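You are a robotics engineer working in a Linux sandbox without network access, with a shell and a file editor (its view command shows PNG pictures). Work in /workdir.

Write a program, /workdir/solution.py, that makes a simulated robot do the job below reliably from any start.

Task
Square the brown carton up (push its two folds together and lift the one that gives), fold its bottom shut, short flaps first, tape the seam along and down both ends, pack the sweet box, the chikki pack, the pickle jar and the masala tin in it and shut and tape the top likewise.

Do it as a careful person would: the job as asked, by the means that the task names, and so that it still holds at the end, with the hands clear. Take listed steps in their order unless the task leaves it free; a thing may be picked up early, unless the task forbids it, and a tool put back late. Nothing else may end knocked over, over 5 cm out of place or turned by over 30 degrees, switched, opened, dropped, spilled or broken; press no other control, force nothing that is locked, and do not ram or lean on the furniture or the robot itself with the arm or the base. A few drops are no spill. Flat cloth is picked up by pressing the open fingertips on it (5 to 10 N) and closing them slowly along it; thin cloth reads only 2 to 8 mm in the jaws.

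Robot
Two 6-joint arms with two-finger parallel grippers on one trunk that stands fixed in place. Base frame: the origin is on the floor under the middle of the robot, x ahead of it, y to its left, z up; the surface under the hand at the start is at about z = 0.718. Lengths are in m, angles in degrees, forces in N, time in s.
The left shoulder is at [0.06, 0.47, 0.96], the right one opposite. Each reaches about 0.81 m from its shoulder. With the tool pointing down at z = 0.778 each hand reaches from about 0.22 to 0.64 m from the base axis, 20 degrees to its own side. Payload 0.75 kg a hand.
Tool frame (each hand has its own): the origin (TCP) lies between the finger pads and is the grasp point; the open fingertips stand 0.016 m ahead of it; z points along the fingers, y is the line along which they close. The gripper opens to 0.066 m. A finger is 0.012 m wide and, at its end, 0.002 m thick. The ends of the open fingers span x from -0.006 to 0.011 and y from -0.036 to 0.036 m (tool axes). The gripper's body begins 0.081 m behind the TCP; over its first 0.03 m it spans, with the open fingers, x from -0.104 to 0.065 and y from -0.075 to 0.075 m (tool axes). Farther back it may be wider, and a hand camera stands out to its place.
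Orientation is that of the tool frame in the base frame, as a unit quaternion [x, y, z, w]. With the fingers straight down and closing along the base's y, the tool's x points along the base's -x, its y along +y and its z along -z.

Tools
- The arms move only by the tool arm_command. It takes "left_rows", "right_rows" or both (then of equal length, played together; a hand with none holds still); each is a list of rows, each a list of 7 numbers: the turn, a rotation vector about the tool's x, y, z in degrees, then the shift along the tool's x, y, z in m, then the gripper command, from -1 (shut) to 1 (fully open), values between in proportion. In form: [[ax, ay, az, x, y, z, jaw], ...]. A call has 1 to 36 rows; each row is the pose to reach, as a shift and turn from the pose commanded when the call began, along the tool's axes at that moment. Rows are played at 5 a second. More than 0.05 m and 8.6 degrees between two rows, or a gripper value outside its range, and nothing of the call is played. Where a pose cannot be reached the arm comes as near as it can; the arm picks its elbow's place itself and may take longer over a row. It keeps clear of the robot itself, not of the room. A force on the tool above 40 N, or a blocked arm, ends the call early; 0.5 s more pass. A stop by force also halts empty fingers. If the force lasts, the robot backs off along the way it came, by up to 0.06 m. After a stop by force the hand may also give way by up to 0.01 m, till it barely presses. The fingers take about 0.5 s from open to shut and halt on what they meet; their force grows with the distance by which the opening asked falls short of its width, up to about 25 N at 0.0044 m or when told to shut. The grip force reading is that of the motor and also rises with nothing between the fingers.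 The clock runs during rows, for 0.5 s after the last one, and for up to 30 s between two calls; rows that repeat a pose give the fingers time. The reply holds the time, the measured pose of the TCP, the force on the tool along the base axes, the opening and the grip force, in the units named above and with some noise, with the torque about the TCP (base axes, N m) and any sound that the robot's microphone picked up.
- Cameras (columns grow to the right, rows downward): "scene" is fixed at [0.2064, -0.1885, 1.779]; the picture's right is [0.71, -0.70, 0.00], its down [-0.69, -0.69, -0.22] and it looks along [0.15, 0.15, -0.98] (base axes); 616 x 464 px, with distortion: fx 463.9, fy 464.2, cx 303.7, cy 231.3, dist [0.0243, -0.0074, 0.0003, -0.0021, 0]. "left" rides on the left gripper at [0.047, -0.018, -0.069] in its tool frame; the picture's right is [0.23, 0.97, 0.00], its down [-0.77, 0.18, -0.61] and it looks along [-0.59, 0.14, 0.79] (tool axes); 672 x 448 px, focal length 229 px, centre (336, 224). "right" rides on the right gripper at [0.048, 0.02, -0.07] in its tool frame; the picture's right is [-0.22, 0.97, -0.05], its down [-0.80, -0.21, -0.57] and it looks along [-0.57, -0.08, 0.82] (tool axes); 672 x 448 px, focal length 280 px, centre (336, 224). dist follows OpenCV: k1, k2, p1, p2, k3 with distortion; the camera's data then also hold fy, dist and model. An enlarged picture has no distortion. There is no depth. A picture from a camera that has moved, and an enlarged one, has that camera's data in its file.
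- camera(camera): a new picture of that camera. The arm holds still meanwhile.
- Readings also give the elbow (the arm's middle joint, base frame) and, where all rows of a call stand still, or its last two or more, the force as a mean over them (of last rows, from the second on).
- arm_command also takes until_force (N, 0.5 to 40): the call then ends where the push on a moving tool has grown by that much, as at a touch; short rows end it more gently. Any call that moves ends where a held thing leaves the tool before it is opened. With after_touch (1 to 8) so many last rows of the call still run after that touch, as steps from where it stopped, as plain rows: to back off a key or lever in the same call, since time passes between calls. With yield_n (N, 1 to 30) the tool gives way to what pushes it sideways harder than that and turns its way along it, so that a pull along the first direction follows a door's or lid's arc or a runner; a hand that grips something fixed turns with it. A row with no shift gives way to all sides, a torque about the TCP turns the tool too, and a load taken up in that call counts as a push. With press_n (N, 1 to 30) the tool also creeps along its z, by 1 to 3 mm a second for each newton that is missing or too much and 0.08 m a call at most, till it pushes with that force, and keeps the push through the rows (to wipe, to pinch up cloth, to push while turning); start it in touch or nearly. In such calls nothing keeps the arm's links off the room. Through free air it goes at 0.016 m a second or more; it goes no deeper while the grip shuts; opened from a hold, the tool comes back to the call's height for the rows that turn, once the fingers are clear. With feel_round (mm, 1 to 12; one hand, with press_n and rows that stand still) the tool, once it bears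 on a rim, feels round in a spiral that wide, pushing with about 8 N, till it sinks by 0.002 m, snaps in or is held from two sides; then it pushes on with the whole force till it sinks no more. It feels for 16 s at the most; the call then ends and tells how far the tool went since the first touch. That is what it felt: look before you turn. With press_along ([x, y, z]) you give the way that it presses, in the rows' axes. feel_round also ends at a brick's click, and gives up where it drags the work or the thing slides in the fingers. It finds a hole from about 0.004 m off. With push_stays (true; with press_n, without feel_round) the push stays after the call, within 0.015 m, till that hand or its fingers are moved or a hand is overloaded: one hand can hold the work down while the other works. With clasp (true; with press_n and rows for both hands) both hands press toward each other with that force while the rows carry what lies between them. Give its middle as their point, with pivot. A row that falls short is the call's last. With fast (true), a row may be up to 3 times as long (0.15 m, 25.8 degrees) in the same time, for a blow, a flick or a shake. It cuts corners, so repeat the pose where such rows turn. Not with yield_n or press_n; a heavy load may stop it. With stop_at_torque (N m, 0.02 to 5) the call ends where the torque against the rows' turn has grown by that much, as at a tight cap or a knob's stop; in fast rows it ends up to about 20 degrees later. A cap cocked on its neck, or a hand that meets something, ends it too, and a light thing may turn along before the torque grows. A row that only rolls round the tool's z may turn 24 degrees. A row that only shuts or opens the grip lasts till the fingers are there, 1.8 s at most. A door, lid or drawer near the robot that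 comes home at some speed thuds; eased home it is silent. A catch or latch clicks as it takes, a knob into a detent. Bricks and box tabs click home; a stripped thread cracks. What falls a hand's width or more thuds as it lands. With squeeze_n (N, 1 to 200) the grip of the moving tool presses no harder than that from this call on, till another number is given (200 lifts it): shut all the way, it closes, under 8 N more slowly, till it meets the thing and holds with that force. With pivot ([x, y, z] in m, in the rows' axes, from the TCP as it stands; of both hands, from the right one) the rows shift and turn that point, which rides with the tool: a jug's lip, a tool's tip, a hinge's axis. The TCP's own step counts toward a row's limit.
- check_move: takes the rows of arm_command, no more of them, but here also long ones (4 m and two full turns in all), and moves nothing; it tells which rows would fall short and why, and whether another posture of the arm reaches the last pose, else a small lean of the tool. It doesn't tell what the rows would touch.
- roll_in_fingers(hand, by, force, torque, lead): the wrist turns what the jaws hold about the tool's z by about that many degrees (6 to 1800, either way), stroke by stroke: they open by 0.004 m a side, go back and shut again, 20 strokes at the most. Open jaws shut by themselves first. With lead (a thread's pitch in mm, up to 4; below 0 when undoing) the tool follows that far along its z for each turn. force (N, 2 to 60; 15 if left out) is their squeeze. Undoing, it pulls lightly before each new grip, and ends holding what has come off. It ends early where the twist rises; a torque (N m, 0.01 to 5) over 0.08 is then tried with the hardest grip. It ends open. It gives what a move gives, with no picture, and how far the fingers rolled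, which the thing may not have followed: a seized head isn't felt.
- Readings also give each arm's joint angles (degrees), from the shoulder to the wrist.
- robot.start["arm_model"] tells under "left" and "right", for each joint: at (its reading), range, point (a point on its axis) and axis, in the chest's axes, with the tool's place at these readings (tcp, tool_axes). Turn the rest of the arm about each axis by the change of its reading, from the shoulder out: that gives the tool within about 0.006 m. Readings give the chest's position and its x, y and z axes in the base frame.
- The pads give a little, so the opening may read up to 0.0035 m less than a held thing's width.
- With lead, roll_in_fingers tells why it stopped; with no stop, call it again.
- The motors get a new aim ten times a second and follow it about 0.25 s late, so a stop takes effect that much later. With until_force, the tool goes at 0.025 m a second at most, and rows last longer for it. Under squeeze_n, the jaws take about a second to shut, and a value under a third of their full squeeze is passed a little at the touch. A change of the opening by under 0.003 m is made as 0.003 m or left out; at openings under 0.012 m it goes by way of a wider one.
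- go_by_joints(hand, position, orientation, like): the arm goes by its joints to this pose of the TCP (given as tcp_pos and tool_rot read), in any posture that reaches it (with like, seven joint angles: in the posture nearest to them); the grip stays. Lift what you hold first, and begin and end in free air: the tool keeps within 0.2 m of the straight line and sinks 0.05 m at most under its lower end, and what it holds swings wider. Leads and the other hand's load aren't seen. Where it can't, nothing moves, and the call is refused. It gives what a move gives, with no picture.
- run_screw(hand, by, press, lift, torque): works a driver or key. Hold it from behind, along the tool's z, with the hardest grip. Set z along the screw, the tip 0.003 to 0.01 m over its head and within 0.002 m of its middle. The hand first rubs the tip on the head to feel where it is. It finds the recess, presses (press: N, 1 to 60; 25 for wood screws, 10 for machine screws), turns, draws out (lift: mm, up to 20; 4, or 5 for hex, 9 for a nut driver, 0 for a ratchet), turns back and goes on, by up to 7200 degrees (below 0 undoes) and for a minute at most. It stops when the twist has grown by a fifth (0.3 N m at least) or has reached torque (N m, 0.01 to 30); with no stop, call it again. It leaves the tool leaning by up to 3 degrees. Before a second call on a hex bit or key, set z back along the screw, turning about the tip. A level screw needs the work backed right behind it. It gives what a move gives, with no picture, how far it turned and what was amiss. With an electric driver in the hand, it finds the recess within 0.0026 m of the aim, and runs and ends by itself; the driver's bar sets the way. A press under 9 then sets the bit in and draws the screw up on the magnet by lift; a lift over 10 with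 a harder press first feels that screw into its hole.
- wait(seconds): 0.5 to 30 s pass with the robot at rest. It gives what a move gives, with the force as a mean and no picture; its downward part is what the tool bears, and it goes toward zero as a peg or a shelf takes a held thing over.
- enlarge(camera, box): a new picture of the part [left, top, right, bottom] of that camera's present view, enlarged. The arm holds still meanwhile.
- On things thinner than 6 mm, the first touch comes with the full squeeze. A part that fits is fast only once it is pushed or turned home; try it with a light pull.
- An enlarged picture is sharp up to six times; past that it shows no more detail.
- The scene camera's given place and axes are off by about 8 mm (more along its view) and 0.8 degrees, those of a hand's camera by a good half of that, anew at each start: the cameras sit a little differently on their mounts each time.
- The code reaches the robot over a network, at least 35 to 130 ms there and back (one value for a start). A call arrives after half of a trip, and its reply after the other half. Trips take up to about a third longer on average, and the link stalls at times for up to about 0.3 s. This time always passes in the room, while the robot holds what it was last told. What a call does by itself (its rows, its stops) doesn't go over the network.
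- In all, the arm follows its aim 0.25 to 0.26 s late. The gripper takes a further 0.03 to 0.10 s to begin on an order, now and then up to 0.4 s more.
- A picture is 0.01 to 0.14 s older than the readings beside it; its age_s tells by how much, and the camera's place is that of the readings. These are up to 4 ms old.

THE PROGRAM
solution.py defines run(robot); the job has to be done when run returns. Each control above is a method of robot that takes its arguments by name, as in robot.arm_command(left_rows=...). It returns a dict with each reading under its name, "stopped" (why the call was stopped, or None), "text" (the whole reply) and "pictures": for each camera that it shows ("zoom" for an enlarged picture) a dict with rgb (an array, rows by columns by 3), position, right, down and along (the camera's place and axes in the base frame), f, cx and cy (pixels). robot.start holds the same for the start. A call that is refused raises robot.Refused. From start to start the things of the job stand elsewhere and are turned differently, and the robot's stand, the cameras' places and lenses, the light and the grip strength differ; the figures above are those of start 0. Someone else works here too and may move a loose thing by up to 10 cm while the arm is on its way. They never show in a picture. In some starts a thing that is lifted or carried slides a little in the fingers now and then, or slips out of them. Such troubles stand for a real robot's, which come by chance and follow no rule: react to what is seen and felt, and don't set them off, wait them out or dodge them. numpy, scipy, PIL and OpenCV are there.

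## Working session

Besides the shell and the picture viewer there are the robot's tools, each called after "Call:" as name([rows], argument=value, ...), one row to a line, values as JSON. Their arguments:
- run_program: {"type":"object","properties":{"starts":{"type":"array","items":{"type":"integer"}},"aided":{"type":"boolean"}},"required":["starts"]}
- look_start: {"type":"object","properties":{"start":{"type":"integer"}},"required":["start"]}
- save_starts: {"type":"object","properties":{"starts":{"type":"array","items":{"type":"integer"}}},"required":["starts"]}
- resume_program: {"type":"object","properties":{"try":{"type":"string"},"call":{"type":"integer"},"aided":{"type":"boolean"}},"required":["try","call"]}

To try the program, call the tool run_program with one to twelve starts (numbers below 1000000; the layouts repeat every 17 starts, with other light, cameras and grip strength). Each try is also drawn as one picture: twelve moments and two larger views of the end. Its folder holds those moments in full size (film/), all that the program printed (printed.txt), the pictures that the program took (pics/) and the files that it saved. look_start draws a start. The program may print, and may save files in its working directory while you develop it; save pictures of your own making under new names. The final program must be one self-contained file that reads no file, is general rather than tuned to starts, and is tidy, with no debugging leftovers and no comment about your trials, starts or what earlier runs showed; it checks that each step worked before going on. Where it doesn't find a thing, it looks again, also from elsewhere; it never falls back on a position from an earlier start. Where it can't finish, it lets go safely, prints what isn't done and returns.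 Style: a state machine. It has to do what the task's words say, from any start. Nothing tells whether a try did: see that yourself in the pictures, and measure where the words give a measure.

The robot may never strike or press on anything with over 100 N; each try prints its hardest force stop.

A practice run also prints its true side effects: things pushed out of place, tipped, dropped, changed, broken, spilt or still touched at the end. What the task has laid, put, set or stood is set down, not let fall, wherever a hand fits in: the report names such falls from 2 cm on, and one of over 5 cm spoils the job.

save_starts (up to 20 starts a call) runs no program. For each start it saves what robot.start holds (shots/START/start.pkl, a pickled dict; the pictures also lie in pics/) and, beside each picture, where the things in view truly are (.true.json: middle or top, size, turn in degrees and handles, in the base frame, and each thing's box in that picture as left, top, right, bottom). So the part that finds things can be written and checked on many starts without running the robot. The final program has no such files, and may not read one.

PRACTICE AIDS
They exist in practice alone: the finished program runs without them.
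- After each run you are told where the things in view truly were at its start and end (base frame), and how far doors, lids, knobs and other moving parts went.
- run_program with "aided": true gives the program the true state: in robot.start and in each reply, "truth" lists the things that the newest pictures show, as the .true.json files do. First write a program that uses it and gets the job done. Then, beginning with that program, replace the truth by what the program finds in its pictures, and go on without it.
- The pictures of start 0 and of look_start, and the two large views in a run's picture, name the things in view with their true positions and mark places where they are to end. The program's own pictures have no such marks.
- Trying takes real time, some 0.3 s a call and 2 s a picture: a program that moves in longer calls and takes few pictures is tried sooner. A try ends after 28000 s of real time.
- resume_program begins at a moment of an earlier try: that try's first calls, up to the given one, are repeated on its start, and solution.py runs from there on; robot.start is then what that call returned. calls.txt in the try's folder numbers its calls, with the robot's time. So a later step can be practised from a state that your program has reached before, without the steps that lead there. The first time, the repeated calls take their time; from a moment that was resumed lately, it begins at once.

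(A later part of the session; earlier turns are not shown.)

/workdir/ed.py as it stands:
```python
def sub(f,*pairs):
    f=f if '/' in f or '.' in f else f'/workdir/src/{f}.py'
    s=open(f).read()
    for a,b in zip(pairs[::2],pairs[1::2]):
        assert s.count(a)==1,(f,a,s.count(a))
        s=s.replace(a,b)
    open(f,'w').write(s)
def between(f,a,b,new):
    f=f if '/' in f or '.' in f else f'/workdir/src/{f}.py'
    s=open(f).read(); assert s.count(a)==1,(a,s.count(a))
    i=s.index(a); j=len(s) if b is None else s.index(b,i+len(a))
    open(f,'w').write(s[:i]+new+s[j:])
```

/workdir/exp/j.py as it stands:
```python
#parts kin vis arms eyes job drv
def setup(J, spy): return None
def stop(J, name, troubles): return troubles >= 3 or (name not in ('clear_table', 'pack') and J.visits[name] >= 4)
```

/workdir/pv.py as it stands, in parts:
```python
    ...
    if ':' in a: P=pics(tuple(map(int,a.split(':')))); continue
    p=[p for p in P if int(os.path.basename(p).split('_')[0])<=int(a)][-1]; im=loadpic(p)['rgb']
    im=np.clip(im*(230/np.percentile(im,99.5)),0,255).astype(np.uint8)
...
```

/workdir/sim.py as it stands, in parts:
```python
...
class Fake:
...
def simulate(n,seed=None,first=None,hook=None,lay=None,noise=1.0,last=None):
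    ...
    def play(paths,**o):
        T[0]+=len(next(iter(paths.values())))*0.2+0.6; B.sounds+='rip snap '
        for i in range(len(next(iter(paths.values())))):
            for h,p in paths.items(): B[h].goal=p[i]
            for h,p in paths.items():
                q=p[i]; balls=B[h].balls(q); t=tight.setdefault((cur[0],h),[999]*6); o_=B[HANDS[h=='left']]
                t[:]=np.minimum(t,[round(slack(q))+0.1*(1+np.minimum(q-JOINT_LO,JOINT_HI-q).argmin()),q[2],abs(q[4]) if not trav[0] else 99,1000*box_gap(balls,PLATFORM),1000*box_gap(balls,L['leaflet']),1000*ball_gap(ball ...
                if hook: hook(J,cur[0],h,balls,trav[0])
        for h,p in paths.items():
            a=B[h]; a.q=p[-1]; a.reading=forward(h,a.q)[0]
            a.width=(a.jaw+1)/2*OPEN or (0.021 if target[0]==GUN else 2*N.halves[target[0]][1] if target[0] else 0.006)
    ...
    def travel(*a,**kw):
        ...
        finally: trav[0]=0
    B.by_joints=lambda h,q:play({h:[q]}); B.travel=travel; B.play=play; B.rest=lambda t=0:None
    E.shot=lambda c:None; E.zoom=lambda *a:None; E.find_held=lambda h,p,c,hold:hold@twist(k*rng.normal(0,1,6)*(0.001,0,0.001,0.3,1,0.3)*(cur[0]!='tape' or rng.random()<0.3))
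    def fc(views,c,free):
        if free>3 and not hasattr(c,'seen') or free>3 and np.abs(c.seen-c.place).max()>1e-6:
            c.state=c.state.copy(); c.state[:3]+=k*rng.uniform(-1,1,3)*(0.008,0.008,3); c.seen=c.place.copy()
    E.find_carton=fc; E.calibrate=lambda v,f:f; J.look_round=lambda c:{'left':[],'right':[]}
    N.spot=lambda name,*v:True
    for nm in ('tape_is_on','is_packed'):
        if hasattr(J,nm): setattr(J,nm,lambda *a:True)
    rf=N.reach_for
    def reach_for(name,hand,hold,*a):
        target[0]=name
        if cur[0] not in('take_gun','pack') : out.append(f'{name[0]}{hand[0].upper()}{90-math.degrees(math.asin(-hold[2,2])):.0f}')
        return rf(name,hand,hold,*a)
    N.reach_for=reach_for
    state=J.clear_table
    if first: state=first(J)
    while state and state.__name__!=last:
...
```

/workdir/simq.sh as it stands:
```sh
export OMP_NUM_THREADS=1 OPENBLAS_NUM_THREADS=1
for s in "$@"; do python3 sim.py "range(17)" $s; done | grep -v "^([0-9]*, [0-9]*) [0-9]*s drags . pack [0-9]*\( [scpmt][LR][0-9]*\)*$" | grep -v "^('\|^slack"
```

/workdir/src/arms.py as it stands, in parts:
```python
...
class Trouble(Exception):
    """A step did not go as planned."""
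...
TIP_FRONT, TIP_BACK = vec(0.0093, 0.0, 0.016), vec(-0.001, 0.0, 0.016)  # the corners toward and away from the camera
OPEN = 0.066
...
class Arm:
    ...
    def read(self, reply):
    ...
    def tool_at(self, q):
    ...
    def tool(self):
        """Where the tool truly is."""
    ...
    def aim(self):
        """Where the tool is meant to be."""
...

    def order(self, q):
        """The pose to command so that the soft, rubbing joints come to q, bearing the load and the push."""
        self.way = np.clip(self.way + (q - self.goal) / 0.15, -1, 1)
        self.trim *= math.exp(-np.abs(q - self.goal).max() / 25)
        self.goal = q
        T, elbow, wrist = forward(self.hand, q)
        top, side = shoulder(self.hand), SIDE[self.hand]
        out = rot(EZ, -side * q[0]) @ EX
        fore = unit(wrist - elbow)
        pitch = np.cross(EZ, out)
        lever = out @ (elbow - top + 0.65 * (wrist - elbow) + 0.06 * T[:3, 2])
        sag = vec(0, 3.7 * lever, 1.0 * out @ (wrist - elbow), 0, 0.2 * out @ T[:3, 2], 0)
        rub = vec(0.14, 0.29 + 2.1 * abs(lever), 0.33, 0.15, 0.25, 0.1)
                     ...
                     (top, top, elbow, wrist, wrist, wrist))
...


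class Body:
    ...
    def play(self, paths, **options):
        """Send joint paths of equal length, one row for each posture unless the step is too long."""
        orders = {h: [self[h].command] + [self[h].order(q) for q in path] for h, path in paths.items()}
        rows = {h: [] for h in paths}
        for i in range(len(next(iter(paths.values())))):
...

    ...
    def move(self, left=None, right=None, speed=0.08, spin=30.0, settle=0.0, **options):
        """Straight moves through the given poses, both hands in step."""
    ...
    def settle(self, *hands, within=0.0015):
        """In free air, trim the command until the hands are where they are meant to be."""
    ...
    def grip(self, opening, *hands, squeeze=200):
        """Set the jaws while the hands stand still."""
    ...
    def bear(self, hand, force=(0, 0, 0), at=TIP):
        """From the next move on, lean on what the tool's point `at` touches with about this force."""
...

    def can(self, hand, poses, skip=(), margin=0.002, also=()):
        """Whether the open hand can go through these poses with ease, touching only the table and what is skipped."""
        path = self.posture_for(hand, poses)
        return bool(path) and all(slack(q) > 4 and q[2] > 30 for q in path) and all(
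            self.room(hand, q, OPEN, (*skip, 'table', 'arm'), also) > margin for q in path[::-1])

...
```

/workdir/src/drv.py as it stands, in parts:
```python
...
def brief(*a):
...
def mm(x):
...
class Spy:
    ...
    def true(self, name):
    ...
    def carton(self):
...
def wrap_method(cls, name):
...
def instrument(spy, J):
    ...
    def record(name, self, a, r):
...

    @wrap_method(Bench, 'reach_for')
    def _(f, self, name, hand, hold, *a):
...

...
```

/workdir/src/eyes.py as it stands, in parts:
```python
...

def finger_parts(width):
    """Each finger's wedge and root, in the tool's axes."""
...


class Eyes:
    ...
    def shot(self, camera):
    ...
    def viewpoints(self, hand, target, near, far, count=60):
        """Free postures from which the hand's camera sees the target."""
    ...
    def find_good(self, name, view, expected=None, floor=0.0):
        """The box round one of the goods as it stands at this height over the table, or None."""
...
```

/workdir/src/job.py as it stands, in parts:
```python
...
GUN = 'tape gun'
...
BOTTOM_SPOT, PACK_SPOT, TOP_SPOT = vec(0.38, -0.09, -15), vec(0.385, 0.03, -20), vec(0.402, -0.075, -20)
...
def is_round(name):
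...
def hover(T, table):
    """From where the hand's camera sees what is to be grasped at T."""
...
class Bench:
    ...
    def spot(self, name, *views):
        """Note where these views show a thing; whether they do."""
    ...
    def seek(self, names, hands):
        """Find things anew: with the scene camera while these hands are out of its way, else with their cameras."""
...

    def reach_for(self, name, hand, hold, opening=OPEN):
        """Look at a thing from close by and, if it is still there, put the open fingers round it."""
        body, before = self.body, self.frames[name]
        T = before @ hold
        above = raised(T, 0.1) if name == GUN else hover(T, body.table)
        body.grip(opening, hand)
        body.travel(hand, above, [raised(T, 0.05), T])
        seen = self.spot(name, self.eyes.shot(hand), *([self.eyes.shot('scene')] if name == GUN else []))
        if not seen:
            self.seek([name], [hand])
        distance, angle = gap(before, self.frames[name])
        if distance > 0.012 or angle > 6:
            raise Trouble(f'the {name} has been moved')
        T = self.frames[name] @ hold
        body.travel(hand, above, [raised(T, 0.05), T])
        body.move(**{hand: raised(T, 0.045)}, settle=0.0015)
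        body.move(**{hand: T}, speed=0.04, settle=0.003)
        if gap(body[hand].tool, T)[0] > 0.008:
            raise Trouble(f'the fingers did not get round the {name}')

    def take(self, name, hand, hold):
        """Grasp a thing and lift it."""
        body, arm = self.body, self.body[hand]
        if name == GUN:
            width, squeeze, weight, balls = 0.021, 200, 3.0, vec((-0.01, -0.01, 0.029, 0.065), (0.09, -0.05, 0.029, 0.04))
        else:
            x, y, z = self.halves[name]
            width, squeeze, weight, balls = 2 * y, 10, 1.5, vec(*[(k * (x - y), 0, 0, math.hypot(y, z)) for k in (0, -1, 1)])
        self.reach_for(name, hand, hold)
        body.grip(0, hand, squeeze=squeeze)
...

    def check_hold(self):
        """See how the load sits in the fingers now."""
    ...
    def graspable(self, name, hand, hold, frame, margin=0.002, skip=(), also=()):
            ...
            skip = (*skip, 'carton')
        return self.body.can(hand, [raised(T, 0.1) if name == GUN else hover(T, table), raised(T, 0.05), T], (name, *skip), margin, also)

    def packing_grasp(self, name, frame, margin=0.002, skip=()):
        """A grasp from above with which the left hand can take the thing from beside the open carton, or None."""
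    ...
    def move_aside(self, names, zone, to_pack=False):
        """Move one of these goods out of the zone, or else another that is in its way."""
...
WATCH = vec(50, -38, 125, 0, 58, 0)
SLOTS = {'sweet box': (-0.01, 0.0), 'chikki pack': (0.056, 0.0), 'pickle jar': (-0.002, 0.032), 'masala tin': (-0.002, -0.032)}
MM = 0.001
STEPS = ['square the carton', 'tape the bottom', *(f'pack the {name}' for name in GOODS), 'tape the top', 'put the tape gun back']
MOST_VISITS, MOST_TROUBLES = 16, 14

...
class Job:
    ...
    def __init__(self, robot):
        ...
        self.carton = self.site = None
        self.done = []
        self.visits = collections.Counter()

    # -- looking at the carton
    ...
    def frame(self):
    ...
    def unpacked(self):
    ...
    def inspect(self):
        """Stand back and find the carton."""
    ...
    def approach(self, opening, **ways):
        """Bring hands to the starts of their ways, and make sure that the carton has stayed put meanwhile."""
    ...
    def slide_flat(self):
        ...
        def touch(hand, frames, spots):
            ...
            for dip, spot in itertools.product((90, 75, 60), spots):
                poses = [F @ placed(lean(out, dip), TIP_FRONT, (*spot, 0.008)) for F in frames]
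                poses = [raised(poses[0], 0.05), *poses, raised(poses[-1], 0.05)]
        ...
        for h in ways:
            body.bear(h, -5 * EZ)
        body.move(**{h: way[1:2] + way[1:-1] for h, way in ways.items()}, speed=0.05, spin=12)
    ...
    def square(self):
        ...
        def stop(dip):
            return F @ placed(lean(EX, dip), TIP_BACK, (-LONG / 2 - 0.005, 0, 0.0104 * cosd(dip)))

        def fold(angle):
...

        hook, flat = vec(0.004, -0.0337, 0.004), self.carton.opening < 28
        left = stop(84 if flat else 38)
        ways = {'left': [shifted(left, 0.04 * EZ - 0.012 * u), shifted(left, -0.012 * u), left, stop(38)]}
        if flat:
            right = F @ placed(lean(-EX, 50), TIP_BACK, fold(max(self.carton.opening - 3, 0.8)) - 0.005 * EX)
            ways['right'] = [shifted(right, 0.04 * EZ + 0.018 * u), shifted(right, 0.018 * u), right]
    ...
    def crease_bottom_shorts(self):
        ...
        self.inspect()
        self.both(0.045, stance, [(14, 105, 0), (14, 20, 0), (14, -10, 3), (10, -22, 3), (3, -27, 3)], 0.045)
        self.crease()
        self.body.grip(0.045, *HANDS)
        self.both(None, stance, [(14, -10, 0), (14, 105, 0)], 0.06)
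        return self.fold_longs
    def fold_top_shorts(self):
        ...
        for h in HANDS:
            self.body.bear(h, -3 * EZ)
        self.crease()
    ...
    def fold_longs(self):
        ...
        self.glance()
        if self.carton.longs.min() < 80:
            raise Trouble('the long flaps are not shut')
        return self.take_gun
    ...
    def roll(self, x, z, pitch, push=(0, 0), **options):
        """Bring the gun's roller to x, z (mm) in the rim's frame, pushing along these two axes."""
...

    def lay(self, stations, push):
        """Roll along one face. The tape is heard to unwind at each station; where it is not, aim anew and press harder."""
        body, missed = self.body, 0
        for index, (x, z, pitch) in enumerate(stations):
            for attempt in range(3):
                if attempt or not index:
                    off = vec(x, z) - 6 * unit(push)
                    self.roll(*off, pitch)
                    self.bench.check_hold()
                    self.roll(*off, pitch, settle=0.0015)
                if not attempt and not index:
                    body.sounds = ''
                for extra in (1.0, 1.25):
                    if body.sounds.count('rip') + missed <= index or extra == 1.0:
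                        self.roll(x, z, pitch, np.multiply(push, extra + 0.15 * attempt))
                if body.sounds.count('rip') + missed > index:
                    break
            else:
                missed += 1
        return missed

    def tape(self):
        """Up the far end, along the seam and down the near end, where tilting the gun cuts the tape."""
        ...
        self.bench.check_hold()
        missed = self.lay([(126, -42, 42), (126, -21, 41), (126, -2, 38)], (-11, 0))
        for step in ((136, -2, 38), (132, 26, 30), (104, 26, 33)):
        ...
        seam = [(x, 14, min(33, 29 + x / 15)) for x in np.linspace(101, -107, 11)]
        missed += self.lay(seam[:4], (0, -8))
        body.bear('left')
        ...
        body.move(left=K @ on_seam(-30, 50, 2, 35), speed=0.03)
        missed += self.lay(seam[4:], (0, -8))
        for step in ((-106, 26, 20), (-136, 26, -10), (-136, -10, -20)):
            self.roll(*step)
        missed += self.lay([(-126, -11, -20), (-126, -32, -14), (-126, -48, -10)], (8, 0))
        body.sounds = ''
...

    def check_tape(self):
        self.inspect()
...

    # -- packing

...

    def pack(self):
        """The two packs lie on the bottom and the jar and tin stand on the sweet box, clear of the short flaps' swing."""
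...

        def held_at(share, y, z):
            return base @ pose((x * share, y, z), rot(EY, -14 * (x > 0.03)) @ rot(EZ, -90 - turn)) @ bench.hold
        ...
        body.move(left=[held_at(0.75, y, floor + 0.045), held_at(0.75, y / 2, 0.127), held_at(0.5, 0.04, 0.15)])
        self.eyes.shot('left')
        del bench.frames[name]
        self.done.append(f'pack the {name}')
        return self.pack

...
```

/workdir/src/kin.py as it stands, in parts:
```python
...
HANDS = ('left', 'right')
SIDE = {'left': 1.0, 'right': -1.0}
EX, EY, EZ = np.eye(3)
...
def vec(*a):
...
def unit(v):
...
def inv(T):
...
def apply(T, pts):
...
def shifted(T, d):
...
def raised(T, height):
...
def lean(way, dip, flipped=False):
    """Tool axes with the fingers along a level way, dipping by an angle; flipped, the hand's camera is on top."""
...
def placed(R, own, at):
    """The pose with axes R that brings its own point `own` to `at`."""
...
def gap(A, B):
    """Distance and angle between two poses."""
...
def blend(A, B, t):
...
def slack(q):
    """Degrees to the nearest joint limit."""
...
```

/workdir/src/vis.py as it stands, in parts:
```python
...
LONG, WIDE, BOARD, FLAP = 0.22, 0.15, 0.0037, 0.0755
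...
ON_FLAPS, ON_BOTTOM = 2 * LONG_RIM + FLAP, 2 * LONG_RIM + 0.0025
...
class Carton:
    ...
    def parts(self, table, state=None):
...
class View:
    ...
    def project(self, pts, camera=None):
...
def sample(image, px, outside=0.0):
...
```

View /workdir/tmp/a.png

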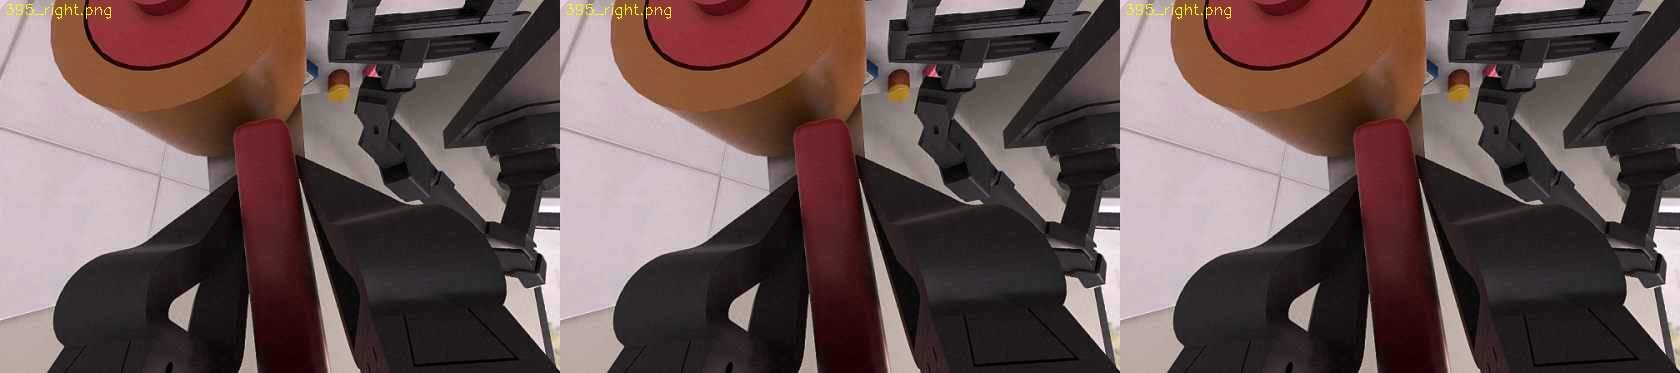

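```bash
cd /workdir && export OMP_NUM_THREADS=1 OPENBLAS_NUM_THREADS=1 && python3 - <<'E'
exec(open('ed.py').read())
sub('pv.py',"p=[p for p in P if int(os.path.basename(p).split('_')[0])<=int(a)][-1]","p=[p for p in P if not os.path.basename(p).startswith('000')][int(a)-1]")
E
ls runs/068_start6/pics; python3 pv.py 67:6 102 103 104
```

```text
ls: cannot access 'runs/068_start6/pics': No such file or directory
```

View /workdir/tmp/a.png

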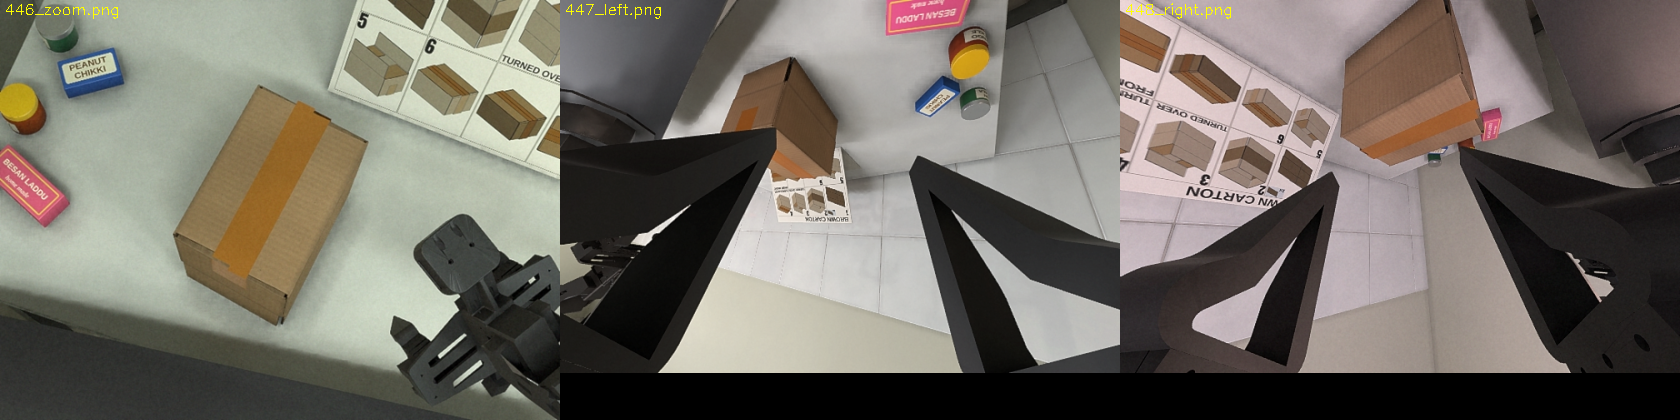

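```bash
cd /workdir && export OMP_NUM_THREADS=1 OPENBLAS_NUM_THREADS=1 && python3 - <<'E'
exec(open('ed.py').read())
sub('arms',"""        orders = {h: [self[h].command] + [self[h].order(q) for q in path] for h, path in paths.items()}
""","""        least = np.max([self[h].least_rows(path) for h, path in paths.items()], 0)
        orders = {h: [self[h].command] + [self[h].order(q) for q in path] for h, path in paths.items()}
""",
"""        for i in range(len(next(iter(paths.values())))):
            gaps = [gap(o[i], o[i + 1]) for o in orders.values()]
            n = max(1, *(math.ceil(max(d / 0.048, a / 8.3)) for d, a in gaps))
""","""        for i, n in enumerate(least):
            n = math.ceil(max(max(n, d / 0.048, a / 8.3) for d, a in (gap(o[i], o[i + 1]) for o in orders.values())))
""",
"""    def order(self, q):
""","""    def least_rows(self, path):
        \"\"\"For each step of a path. A stretched elbow with a load has to move slowly, or its friction reads as a blow.\"\"\"
        elbow = np.array([self.goal, *path])[:, 2]
        return np.maximum(bool(self.weight[0]) * np.abs(np.diff(elbow)) / np.interp(elbow[:-1], (44, 52, 62, 75), (1.2, 2.5, 6, 12)), 1)

    def order(self, q):
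""",
"""    def can(self, hand, poses, skip=(), margin=0.002, also=()):""","""    def can(self, hand, poses, skip=(), margin=0.002, also=(), elbow=30):""",
"slack(q) > 4 and q[2] > 30 for","slack(q) > 4 and q[2] > elbow for")
between('job',"    def reach_for(","    def take(",'''    def reach_for(self, name, hand, hold, opening=OPEN):
        """Put the open fingers round a thing, looking on the way whether it is still there."""
        body = self.body

        def look():
            before = self.frames[name]
            if not self.spot(name, self.eyes.shot(hand), *([self.eyes.shot('scene')] if name == GUN else [])):
                self.seek([name], [hand])
            distance, angle = gap(before, self.frames[name])
            if distance > 0.012 or angle > 6:
                raise Trouble(f'the {name} has been moved')
            return self.frames[name] @ hold

        T = self.frames[name] @ hold
        body.grip(opening, hand)
        body.travel(hand, raised(T, 0.1) if name == GUN else hover(T, body.table), [raised(T, 0.05), T])
        T = look()
        body.travel(hand, raised(T, 0.045), [T])
        body.settle(hand)
        T = blend(T, look(), 0.5)
        if gap(body[hand].aim, T)[0] > 0.06:
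            body.travel(hand, raised(T, 0.045), [T])
        for height in (0.011, 0):
            body.move(**{hand: raised(T, height)}, speed=0.04)
            if body[hand].tool[2, 3] - T[2, 3] > height + 0.006:
                raise Trouble(f'the fingers did not get round the {name}')
        body.settle(hand, within=0.003)

''')
sub('job',"(name, *skip), margin, also)","(name, *skip), margin, also, 50 if name == GUN else 30)",
"TIP_FRONT, (*spot, 0.008))","TIP_FRONT, (*spot, 0.0085 + 0.01 * spot[0]))",
"body.bear(h, -5 * EZ)","body.bear(h, -3 * EZ)")
between('job',"        hook, flat = vec(","        if flat:\n            hard",'''        def under_fold(dip, out):
            return F @ placed(lean(-EX, dip), TIP_BACK, fold(max(self.carton.opening - 3, 1.4)) + out * EX)

        hook, flat = vec(0.004, -0.0337, 0.004), self.carton.opening < 28
        left = stop(84 if flat else 38)
        ways = {'left': [shifted(left, 0.04 * EZ - 0.012 * u), shifted(left, 0.003 * EZ - 0.01 * u), raised(left, 0.003), stop(38)]}
        if flat:
            ways['right'] = [raised(under_fold(64, 0.012), 0.04), under_fold(64, 0.01), under_fold(60, -0.002), under_fold(50, -0.004)]
        self.approach(OPEN, **ways)
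        body.move(**{h: way[1] for h, way in ways.items()}, speed=0.04, settle=0.0015)
        body.move(**{h: way[2] for h, way in ways.items()}, speed=0.03)
        body.bear('left', -3 * EZ)
        body.move(left=left)
''')
sub('job',"(-LONG / 2 - 0.005, 0, 0.0104","(-LONG / 2 - 0.004, 0, 0.0104")
E
python3 sim.py "range(17)" 1
```

```text
(0, 1) 841s drags 1 pack 5 sL0 cL0 mL0
(1, 2) 936s drags 1 pack 5 sL0 cL0 pL0 mL15 tR0 tR0
(2, 3) 906s drags 1 pack 5 sL0 cL0 mL0 tR0 tR0
(3, 4) 943s drags 2 pack 5 sL0 cL20 mL15 tR0 tR0
(4, 5) 910s drags 1 pack 5 pL0 cL44 mL0 tR0 tR0
(5, 6) 895s drags 1 pack 5 sL0 cL15 pL0 tR0 tR0
(6, 7) 959s drags 3 pack 5 sL0 cL14 pL0 mL15
(7, 8) 883s drags 1 pack 5 sL0 cL15 pL0 tR12 tR12
(8, 9) 915s drags 1 pack 5 sL0 cL15 pL30 mL0
(9, 10) 908s drags 1 pack 5 sL0 cL30 pL0 mL0 tR0 tR0
(10, 11) 953s drags 2 pack 7 cL0 mL0 tR0 tR0
(11, 12) 907s drags 1 pack 5 cL0 pL0 mL0 tR0 tR0
(12, 13) 906s drags 1 pack 5 sL0 cL15 pL0 mL0
(13, 14) 892s drags 1 pack 5 pL0 mL0 tR0 tR0
(14, 15) 952s drags 1 pack 6 sL14 cL0 pR15 pL15 mL42
(15, 16) 884s drags 1 pack 5 sL0 pL42 mL0
(16, 17) 925s drags 1 pack 5 sL0 cL0 pL0 mL15 tR0 tR0
slack elbow |q5| platform leaflet arm
('clear_table', 'left') [  5.2  35.2   7.6  16.5  74.2 403.1]
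('slide_flat', 'left') [  5.2  42.1  10.3  45.8 202.2  44.3]
('stand_up', 'right') [ 24.2  42.6  16.5  -3.  220.6 160.1]
('tape', 'right') [ 14.6  52.1  22.2  10.3  19.2 -11.3]
('tape', 'left') [ 26.2  73.4  46.7 146.6 271.7 -12.5]
('turn_over', 'right') [  5.5 115.9  41.6   3.  205.2 153.6]
('pack', 'left') [  5.5  40.5   8.2  16.6 134.4 167.3]
('tape2', 'right') [ 13.2  59.4  19.2  -3.3  13.8 -16.1]
('tape2', 'left') [ 16.2  68.   49.  144.1 214.2 -17.1]
```

```bash
cd /workdir && export OMP_NUM_THREADS=1 OPENBLAS_NUM_THREADS=1 && python3 - <<'E'
exec(open('ed.py').read())
sub('eyes',"""def finger_parts(width):""",'''def tape_contrast(view, frame, places):
    """For places on the seam, how much deeper the brown is there than on the card to both sides."""
    across = np.linspace(-0.05, 0.05, 21)
    px = view.project(apply(frame, np.array(places)[:, None] + across[:, None] * EY))
    brown = sample(view.tint.sum(2), px)
    return np.median(brown[:, np.abs(across) < 0.016], 1) - np.median(brown[:, np.abs(across) > 0.032], 1)


def finger_parts(width):''')
between('job',"    def lay(self","    def tape(self)",'''    def lay(self, stations, push):
        """Roll along one face. The tape is heard to unwind; where it is not, aim anew and press harder."""
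        body, silent = self.body, 1
        for index, (x, z, pitch) in enumerate(stations):
            for attempt in range(2 if self.patching else 3):
                body.sounds = ''
                if attempt or not index:
                    off = vec(x, z) - 6 * unit(push)
                    self.roll(*off, pitch)
                    self.bench.check_hold()
                    self.roll(*off, pitch, settle=0.0015)
                self.roll(x, z, pitch, np.multiply(push, 1 + 0.15 * attempt))
                if 'rip' not in body.sounds:
                    self.roll(x, z, pitch, np.multiply(push, 1.25 + 0.15 * attempt))
                silent = 0 if 'rip' in body.sounds else silent + 1
                if silent < 1 + (push[0] == 0):
                    break

''')
sub('job',"missed = self.lay([(126","self.lay([(126","missed += self.lay(seam[:4]","self.lay(seam[:4]","missed += self.lay(seam[4:]","self.lay(seam[4:]","missed += self.lay([(-126","self.lay([(-126",
"        self.done = []\n","        self.done = []\n        self.patching = False\n",
"""        if self.carton.longs.min() < 80:
            raise Trouble('the long""","""        if self.carton.longs.min() < SHUT:
            raise Trouble('the long""",
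"MM = 0.001\n","MM = 0.001\nSHUT = 72\n")
between('job',"    def check_tape(self)","    # -- packing",'''    def bare_places(self, view):
        """How many places along the seam and down both ends show no tape."""
        body, K = self.body, self.frame
        contrasts = [*tape_contrast(view, K, [(x, 0, 0) for x in np.linspace(-0.1, 0.1, 11)])]
        for h, side in SIDE.items():
            places = [(-side * (LONG / 2 + BOARD), 0, z) for z in (-0.013, -0.027, -0.044)]
            middle = apply(K, places[1])
            choice = self.eyes.viewpoints(h, middle, 0.16, 0.28, 100)
            choice.sort(key=lambda q: side * K[:3, 0] @ unit((body[h].tool_at(q) @ body[h].mount)[:3, 3] - middle))
            body.travel(h, min(choice[:6], key=lambda q: np.abs(q - WATCH).sum(), default=WATCH))
            contrasts += [*tape_contrast(self.eyes.shot(h), K, places)]
            body.travel(h, WATCH)
        return sum(contrast < 0.12 for contrast in contrasts)

    def check_tape(self):
        """With the hands off, the flaps have to stay shut under an unbroken strip; else tape once more."""
        view, bottom = self.inspect()[0], self.carton.rim == ON_FLAPS
        if self.carton.longs.min() < SHUT:
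            return self.fold_longs
        if not self.bare_places(view):
            self.done.append('tape the bottom' if bottom else 'tape the top')
        elif not self.patching:
            self.patching = True
            return self.fold_longs
        self.patching = False
        return self.turn_over if bottom else self.finish

''')
between('job',"    def pack(self)","        def held_at(",'''    def slot(self, name):
        """The two packs lie on the bottom and the jar and tin stand on the sweet box, clear of the short flaps' swing."""
        x, y = SLOTS[name]
        return x, y, 0.005 + (2 * self.bench.halves['sweet box'][2] if is_round(name) else 0.002 * (x > 0.03))

    def is_packed(self, name, view):
        x, y, floor = self.slot(name)
        found = self.eyes.find_good(name, view, apply(self.frame, (x, y, 0)), floor)
        return found is not None and (np.abs(apply(inv(self.frame), found[0][:3, 3])[:2]) < (LONG / 2, WIDE / 2)).all()

    def pack(self):
        """Put the next of the goods in its place, until it is seen in the carton."""
        body, bench = self.body, self.bench
        view = self.inspect()[0]
        while self.unpacked and self.is_packed(self.unpacked[0], view):
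            del bench.frames[self.unpacked[0]]
            self.done.append(f'pack the {self.unpacked[0]}')
        if not self.unpacked:
            return self.fold_top_shorts
        name = self.unpacked[0]
        bench.seek(self.unpacked, ['left'])
        bench.open_carton = body.things['carton']
        hold = bench.packing_grasp(name, bench.frames[name])
        if hold is None:
            bench.move_aside([name], list(self.carton.parts(body.table)), True)
            return self.pack
        x, y, floor = self.slot(name)
        base = raised(self.frame, bench.halves[name][2] - ON_BOTTOM)

''')
sub('job',"""        self.eyes.shot('left')
        del bench.frames[name]
        self.done.append(f'pack the {name}')
""","""        self.eyes.shot('left')
""")
sub('drv',"""    @wrap_method(Bench, 'reach_for')""","""    tc = globals()['tape_contrast']
    globals()['tape_contrast'] = lambda v, K, pl: (r := tc(v, K, pl), brief(f'  tape p{v.index}', (r * 100).round().astype(int)))[0]

    @wrap_method(Eyes, 'find_good')
    def _(f, self, name, view, expected=None, floor=0.0):
        r = f(self, name, view, expected, floor)
        if floor:
            record('find_good', self, (name, view, expected, floor), r)
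            T, t = spy.frame(name), spy.true(name)
            brief(f'  in p{view.index}', name, r and mm(apply(inv(J.frame), r[0][:3, 3])[:2]), 'true', t and (mm(apply(inv(J.frame), T[:3, 3])), round(t['tilt'])))
        return r

    @wrap_method(Bench, 'reach_for')""")
sub('sim.py',"""    for nm in ('tape_is_on','is_packed'):
        if hasattr(J,nm): setattr(J,nm,lambda *a:True)
""","""    J.is_packed=lambda name,v:np.linalg.norm(N.frames[name][:2,3]-J.carton.place[:2])<0.07
    def tc(v,K,pl):
        if len(pl)==3:
            h=HANDS[pl[0][0]>0]; c=abs(K[:3,0]@unit((B[h].aim@B[h].mount)[:3,3]-apply(K,pl[1])))
            if c<0.45: out.append(f'view{h}{c:.2f}')
        return [1]
    globals()['tape_contrast']=tc
""")
E
python3 sim.py "range(17)" 2 | grep -v "^(\([0-9]*, [0-9]*\)) [0-9]*s drags . pack [0-9]*\( [scpmt][LR][0-9]*\)*$"
```

```text
(0, 2) 863s drags 1 pack 5 sL0 cL0 mL0 viewright0.37 viewright0.43
(1, 3) 957s drags 1 pack 5 sL0 cL0 pL0 mL15 tR0 viewright0.40 viewright0.39 tR0
(2, 4) 927s drags 1 pack 5 sL0 cL0 mL0 tR0 viewright0.36 viewright0.36 tR0
(3, 5) 951s drags 1 pack 5 sL0 cL20 mL15 tR0 viewright0.40 viewright0.40 tR0
(5, 7) 920s drags 1 pack 5 sL0 cL15 pL0 tR0 viewright0.35 viewright0.38 tR0
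(6, 8) 947s drags 2 pack 5 sL0 cL14 pL0 mL15 viewright0.33 viewright0.36
(7, 9) 911s drags 1 pack 5 sL0 cL15 pL0 tR12 viewright0.37 viewright0.42 tR12
(8, 10) 924s drags 1 pack 5 sL0 cL15 pL30 mL0 viewright0.38 viewright0.36
(9, 11) 929s drags 1 pack 5 sL0 cL30 pL0 mL0 tR0 viewright0.36 viewright0.38 tR0
(10, 12) 971s drags 2 pack 7 cL0 mL0 tR0 viewright0.34 viewright0.35 tR0
(11, 13) 262s drags 1 pack 0 cL0 pL0 mL0 tR0   0.593 0.559 0.55 0.544 0.538 [(16, 26, [68.0, 16.0, 104.0, 102.0, -35.0, -156.0])] TROUBLE crease_bottom_shorts: the left hand cannot reach its work [644, 378, 367]
(12, 14) 924s drags 1 pack 5 sL0 cL15 pL0 mL0 viewright0.36
(13, 15) 909s drags 1 pack 5 pL0 mL0 tR0 viewright0.38 viewright0.43 tR0
(14, 16) 964s drags 1 pack 6 sL14 cL0 pR15 pL15 mL42 viewright0.39 viewright0.41
(15, 17) 904s drags 1 pack 5 sL0 pL30 mL0 viewright0.33 viewright0.38
(16, 18) 947s drags 1 pack 5 sL0 cL0 pL0 mL15 tR0 viewright0.37 viewright0.42 tR0
slack elbow |q5| platform leaflet arm
('clear_table', 'left') [  4.2  37.6   3.8  16.2  77.5 400.6]
('slide_flat', 'left') [  5.2  35.4  17.9  13.8 171.1  46.2]
('stand_up', 'right') [ 24.2  42.3  15.8  -1.3 224.2 171.4]
('tape', 'right') [ 11.2  51.4  24.6  20.8  27.5 -13.2]
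('tape', 'left') [ 25.2  73.   46.5 144.5 268.4 -14.9]
('turn_over', 'right') [  5.5 116.   41.5  -1.  202.3 153.6]
('pack', 'left') [  6.2  37.1   5.5  15.3 133.3 172.3]
('tape2', 'right') [ 11.2  59.8  27.1  -1.6  27.5 -13.8]
('tape2', 'left') [ 15.2  67.4  49.6 144.2 213.9 -15.2]
```

```bash
cd /workdir && export OMP_NUM_THREADS=1 OPENBLAS_NUM_THREADS=1 && python3 - <<'E'
exec(open('ed.py').read())
sub('job',"[(14, 105, 0), (14, 20, 0), (14, -10, 3)","[(-35, 70, 0), (14, 45, 0), (14, 20, 0), (14, -10, 3)","[(14, -10, 0), (14, 105, 0)]","[(14, -10, 0), (14, 45, 0), (-35, 70, 0)]")
sub('sim.py',"c<0.45","c<0.3")
E
sh simq.sh 2 3; ./mk.py exp/j.py
```

```text
(no output)
```

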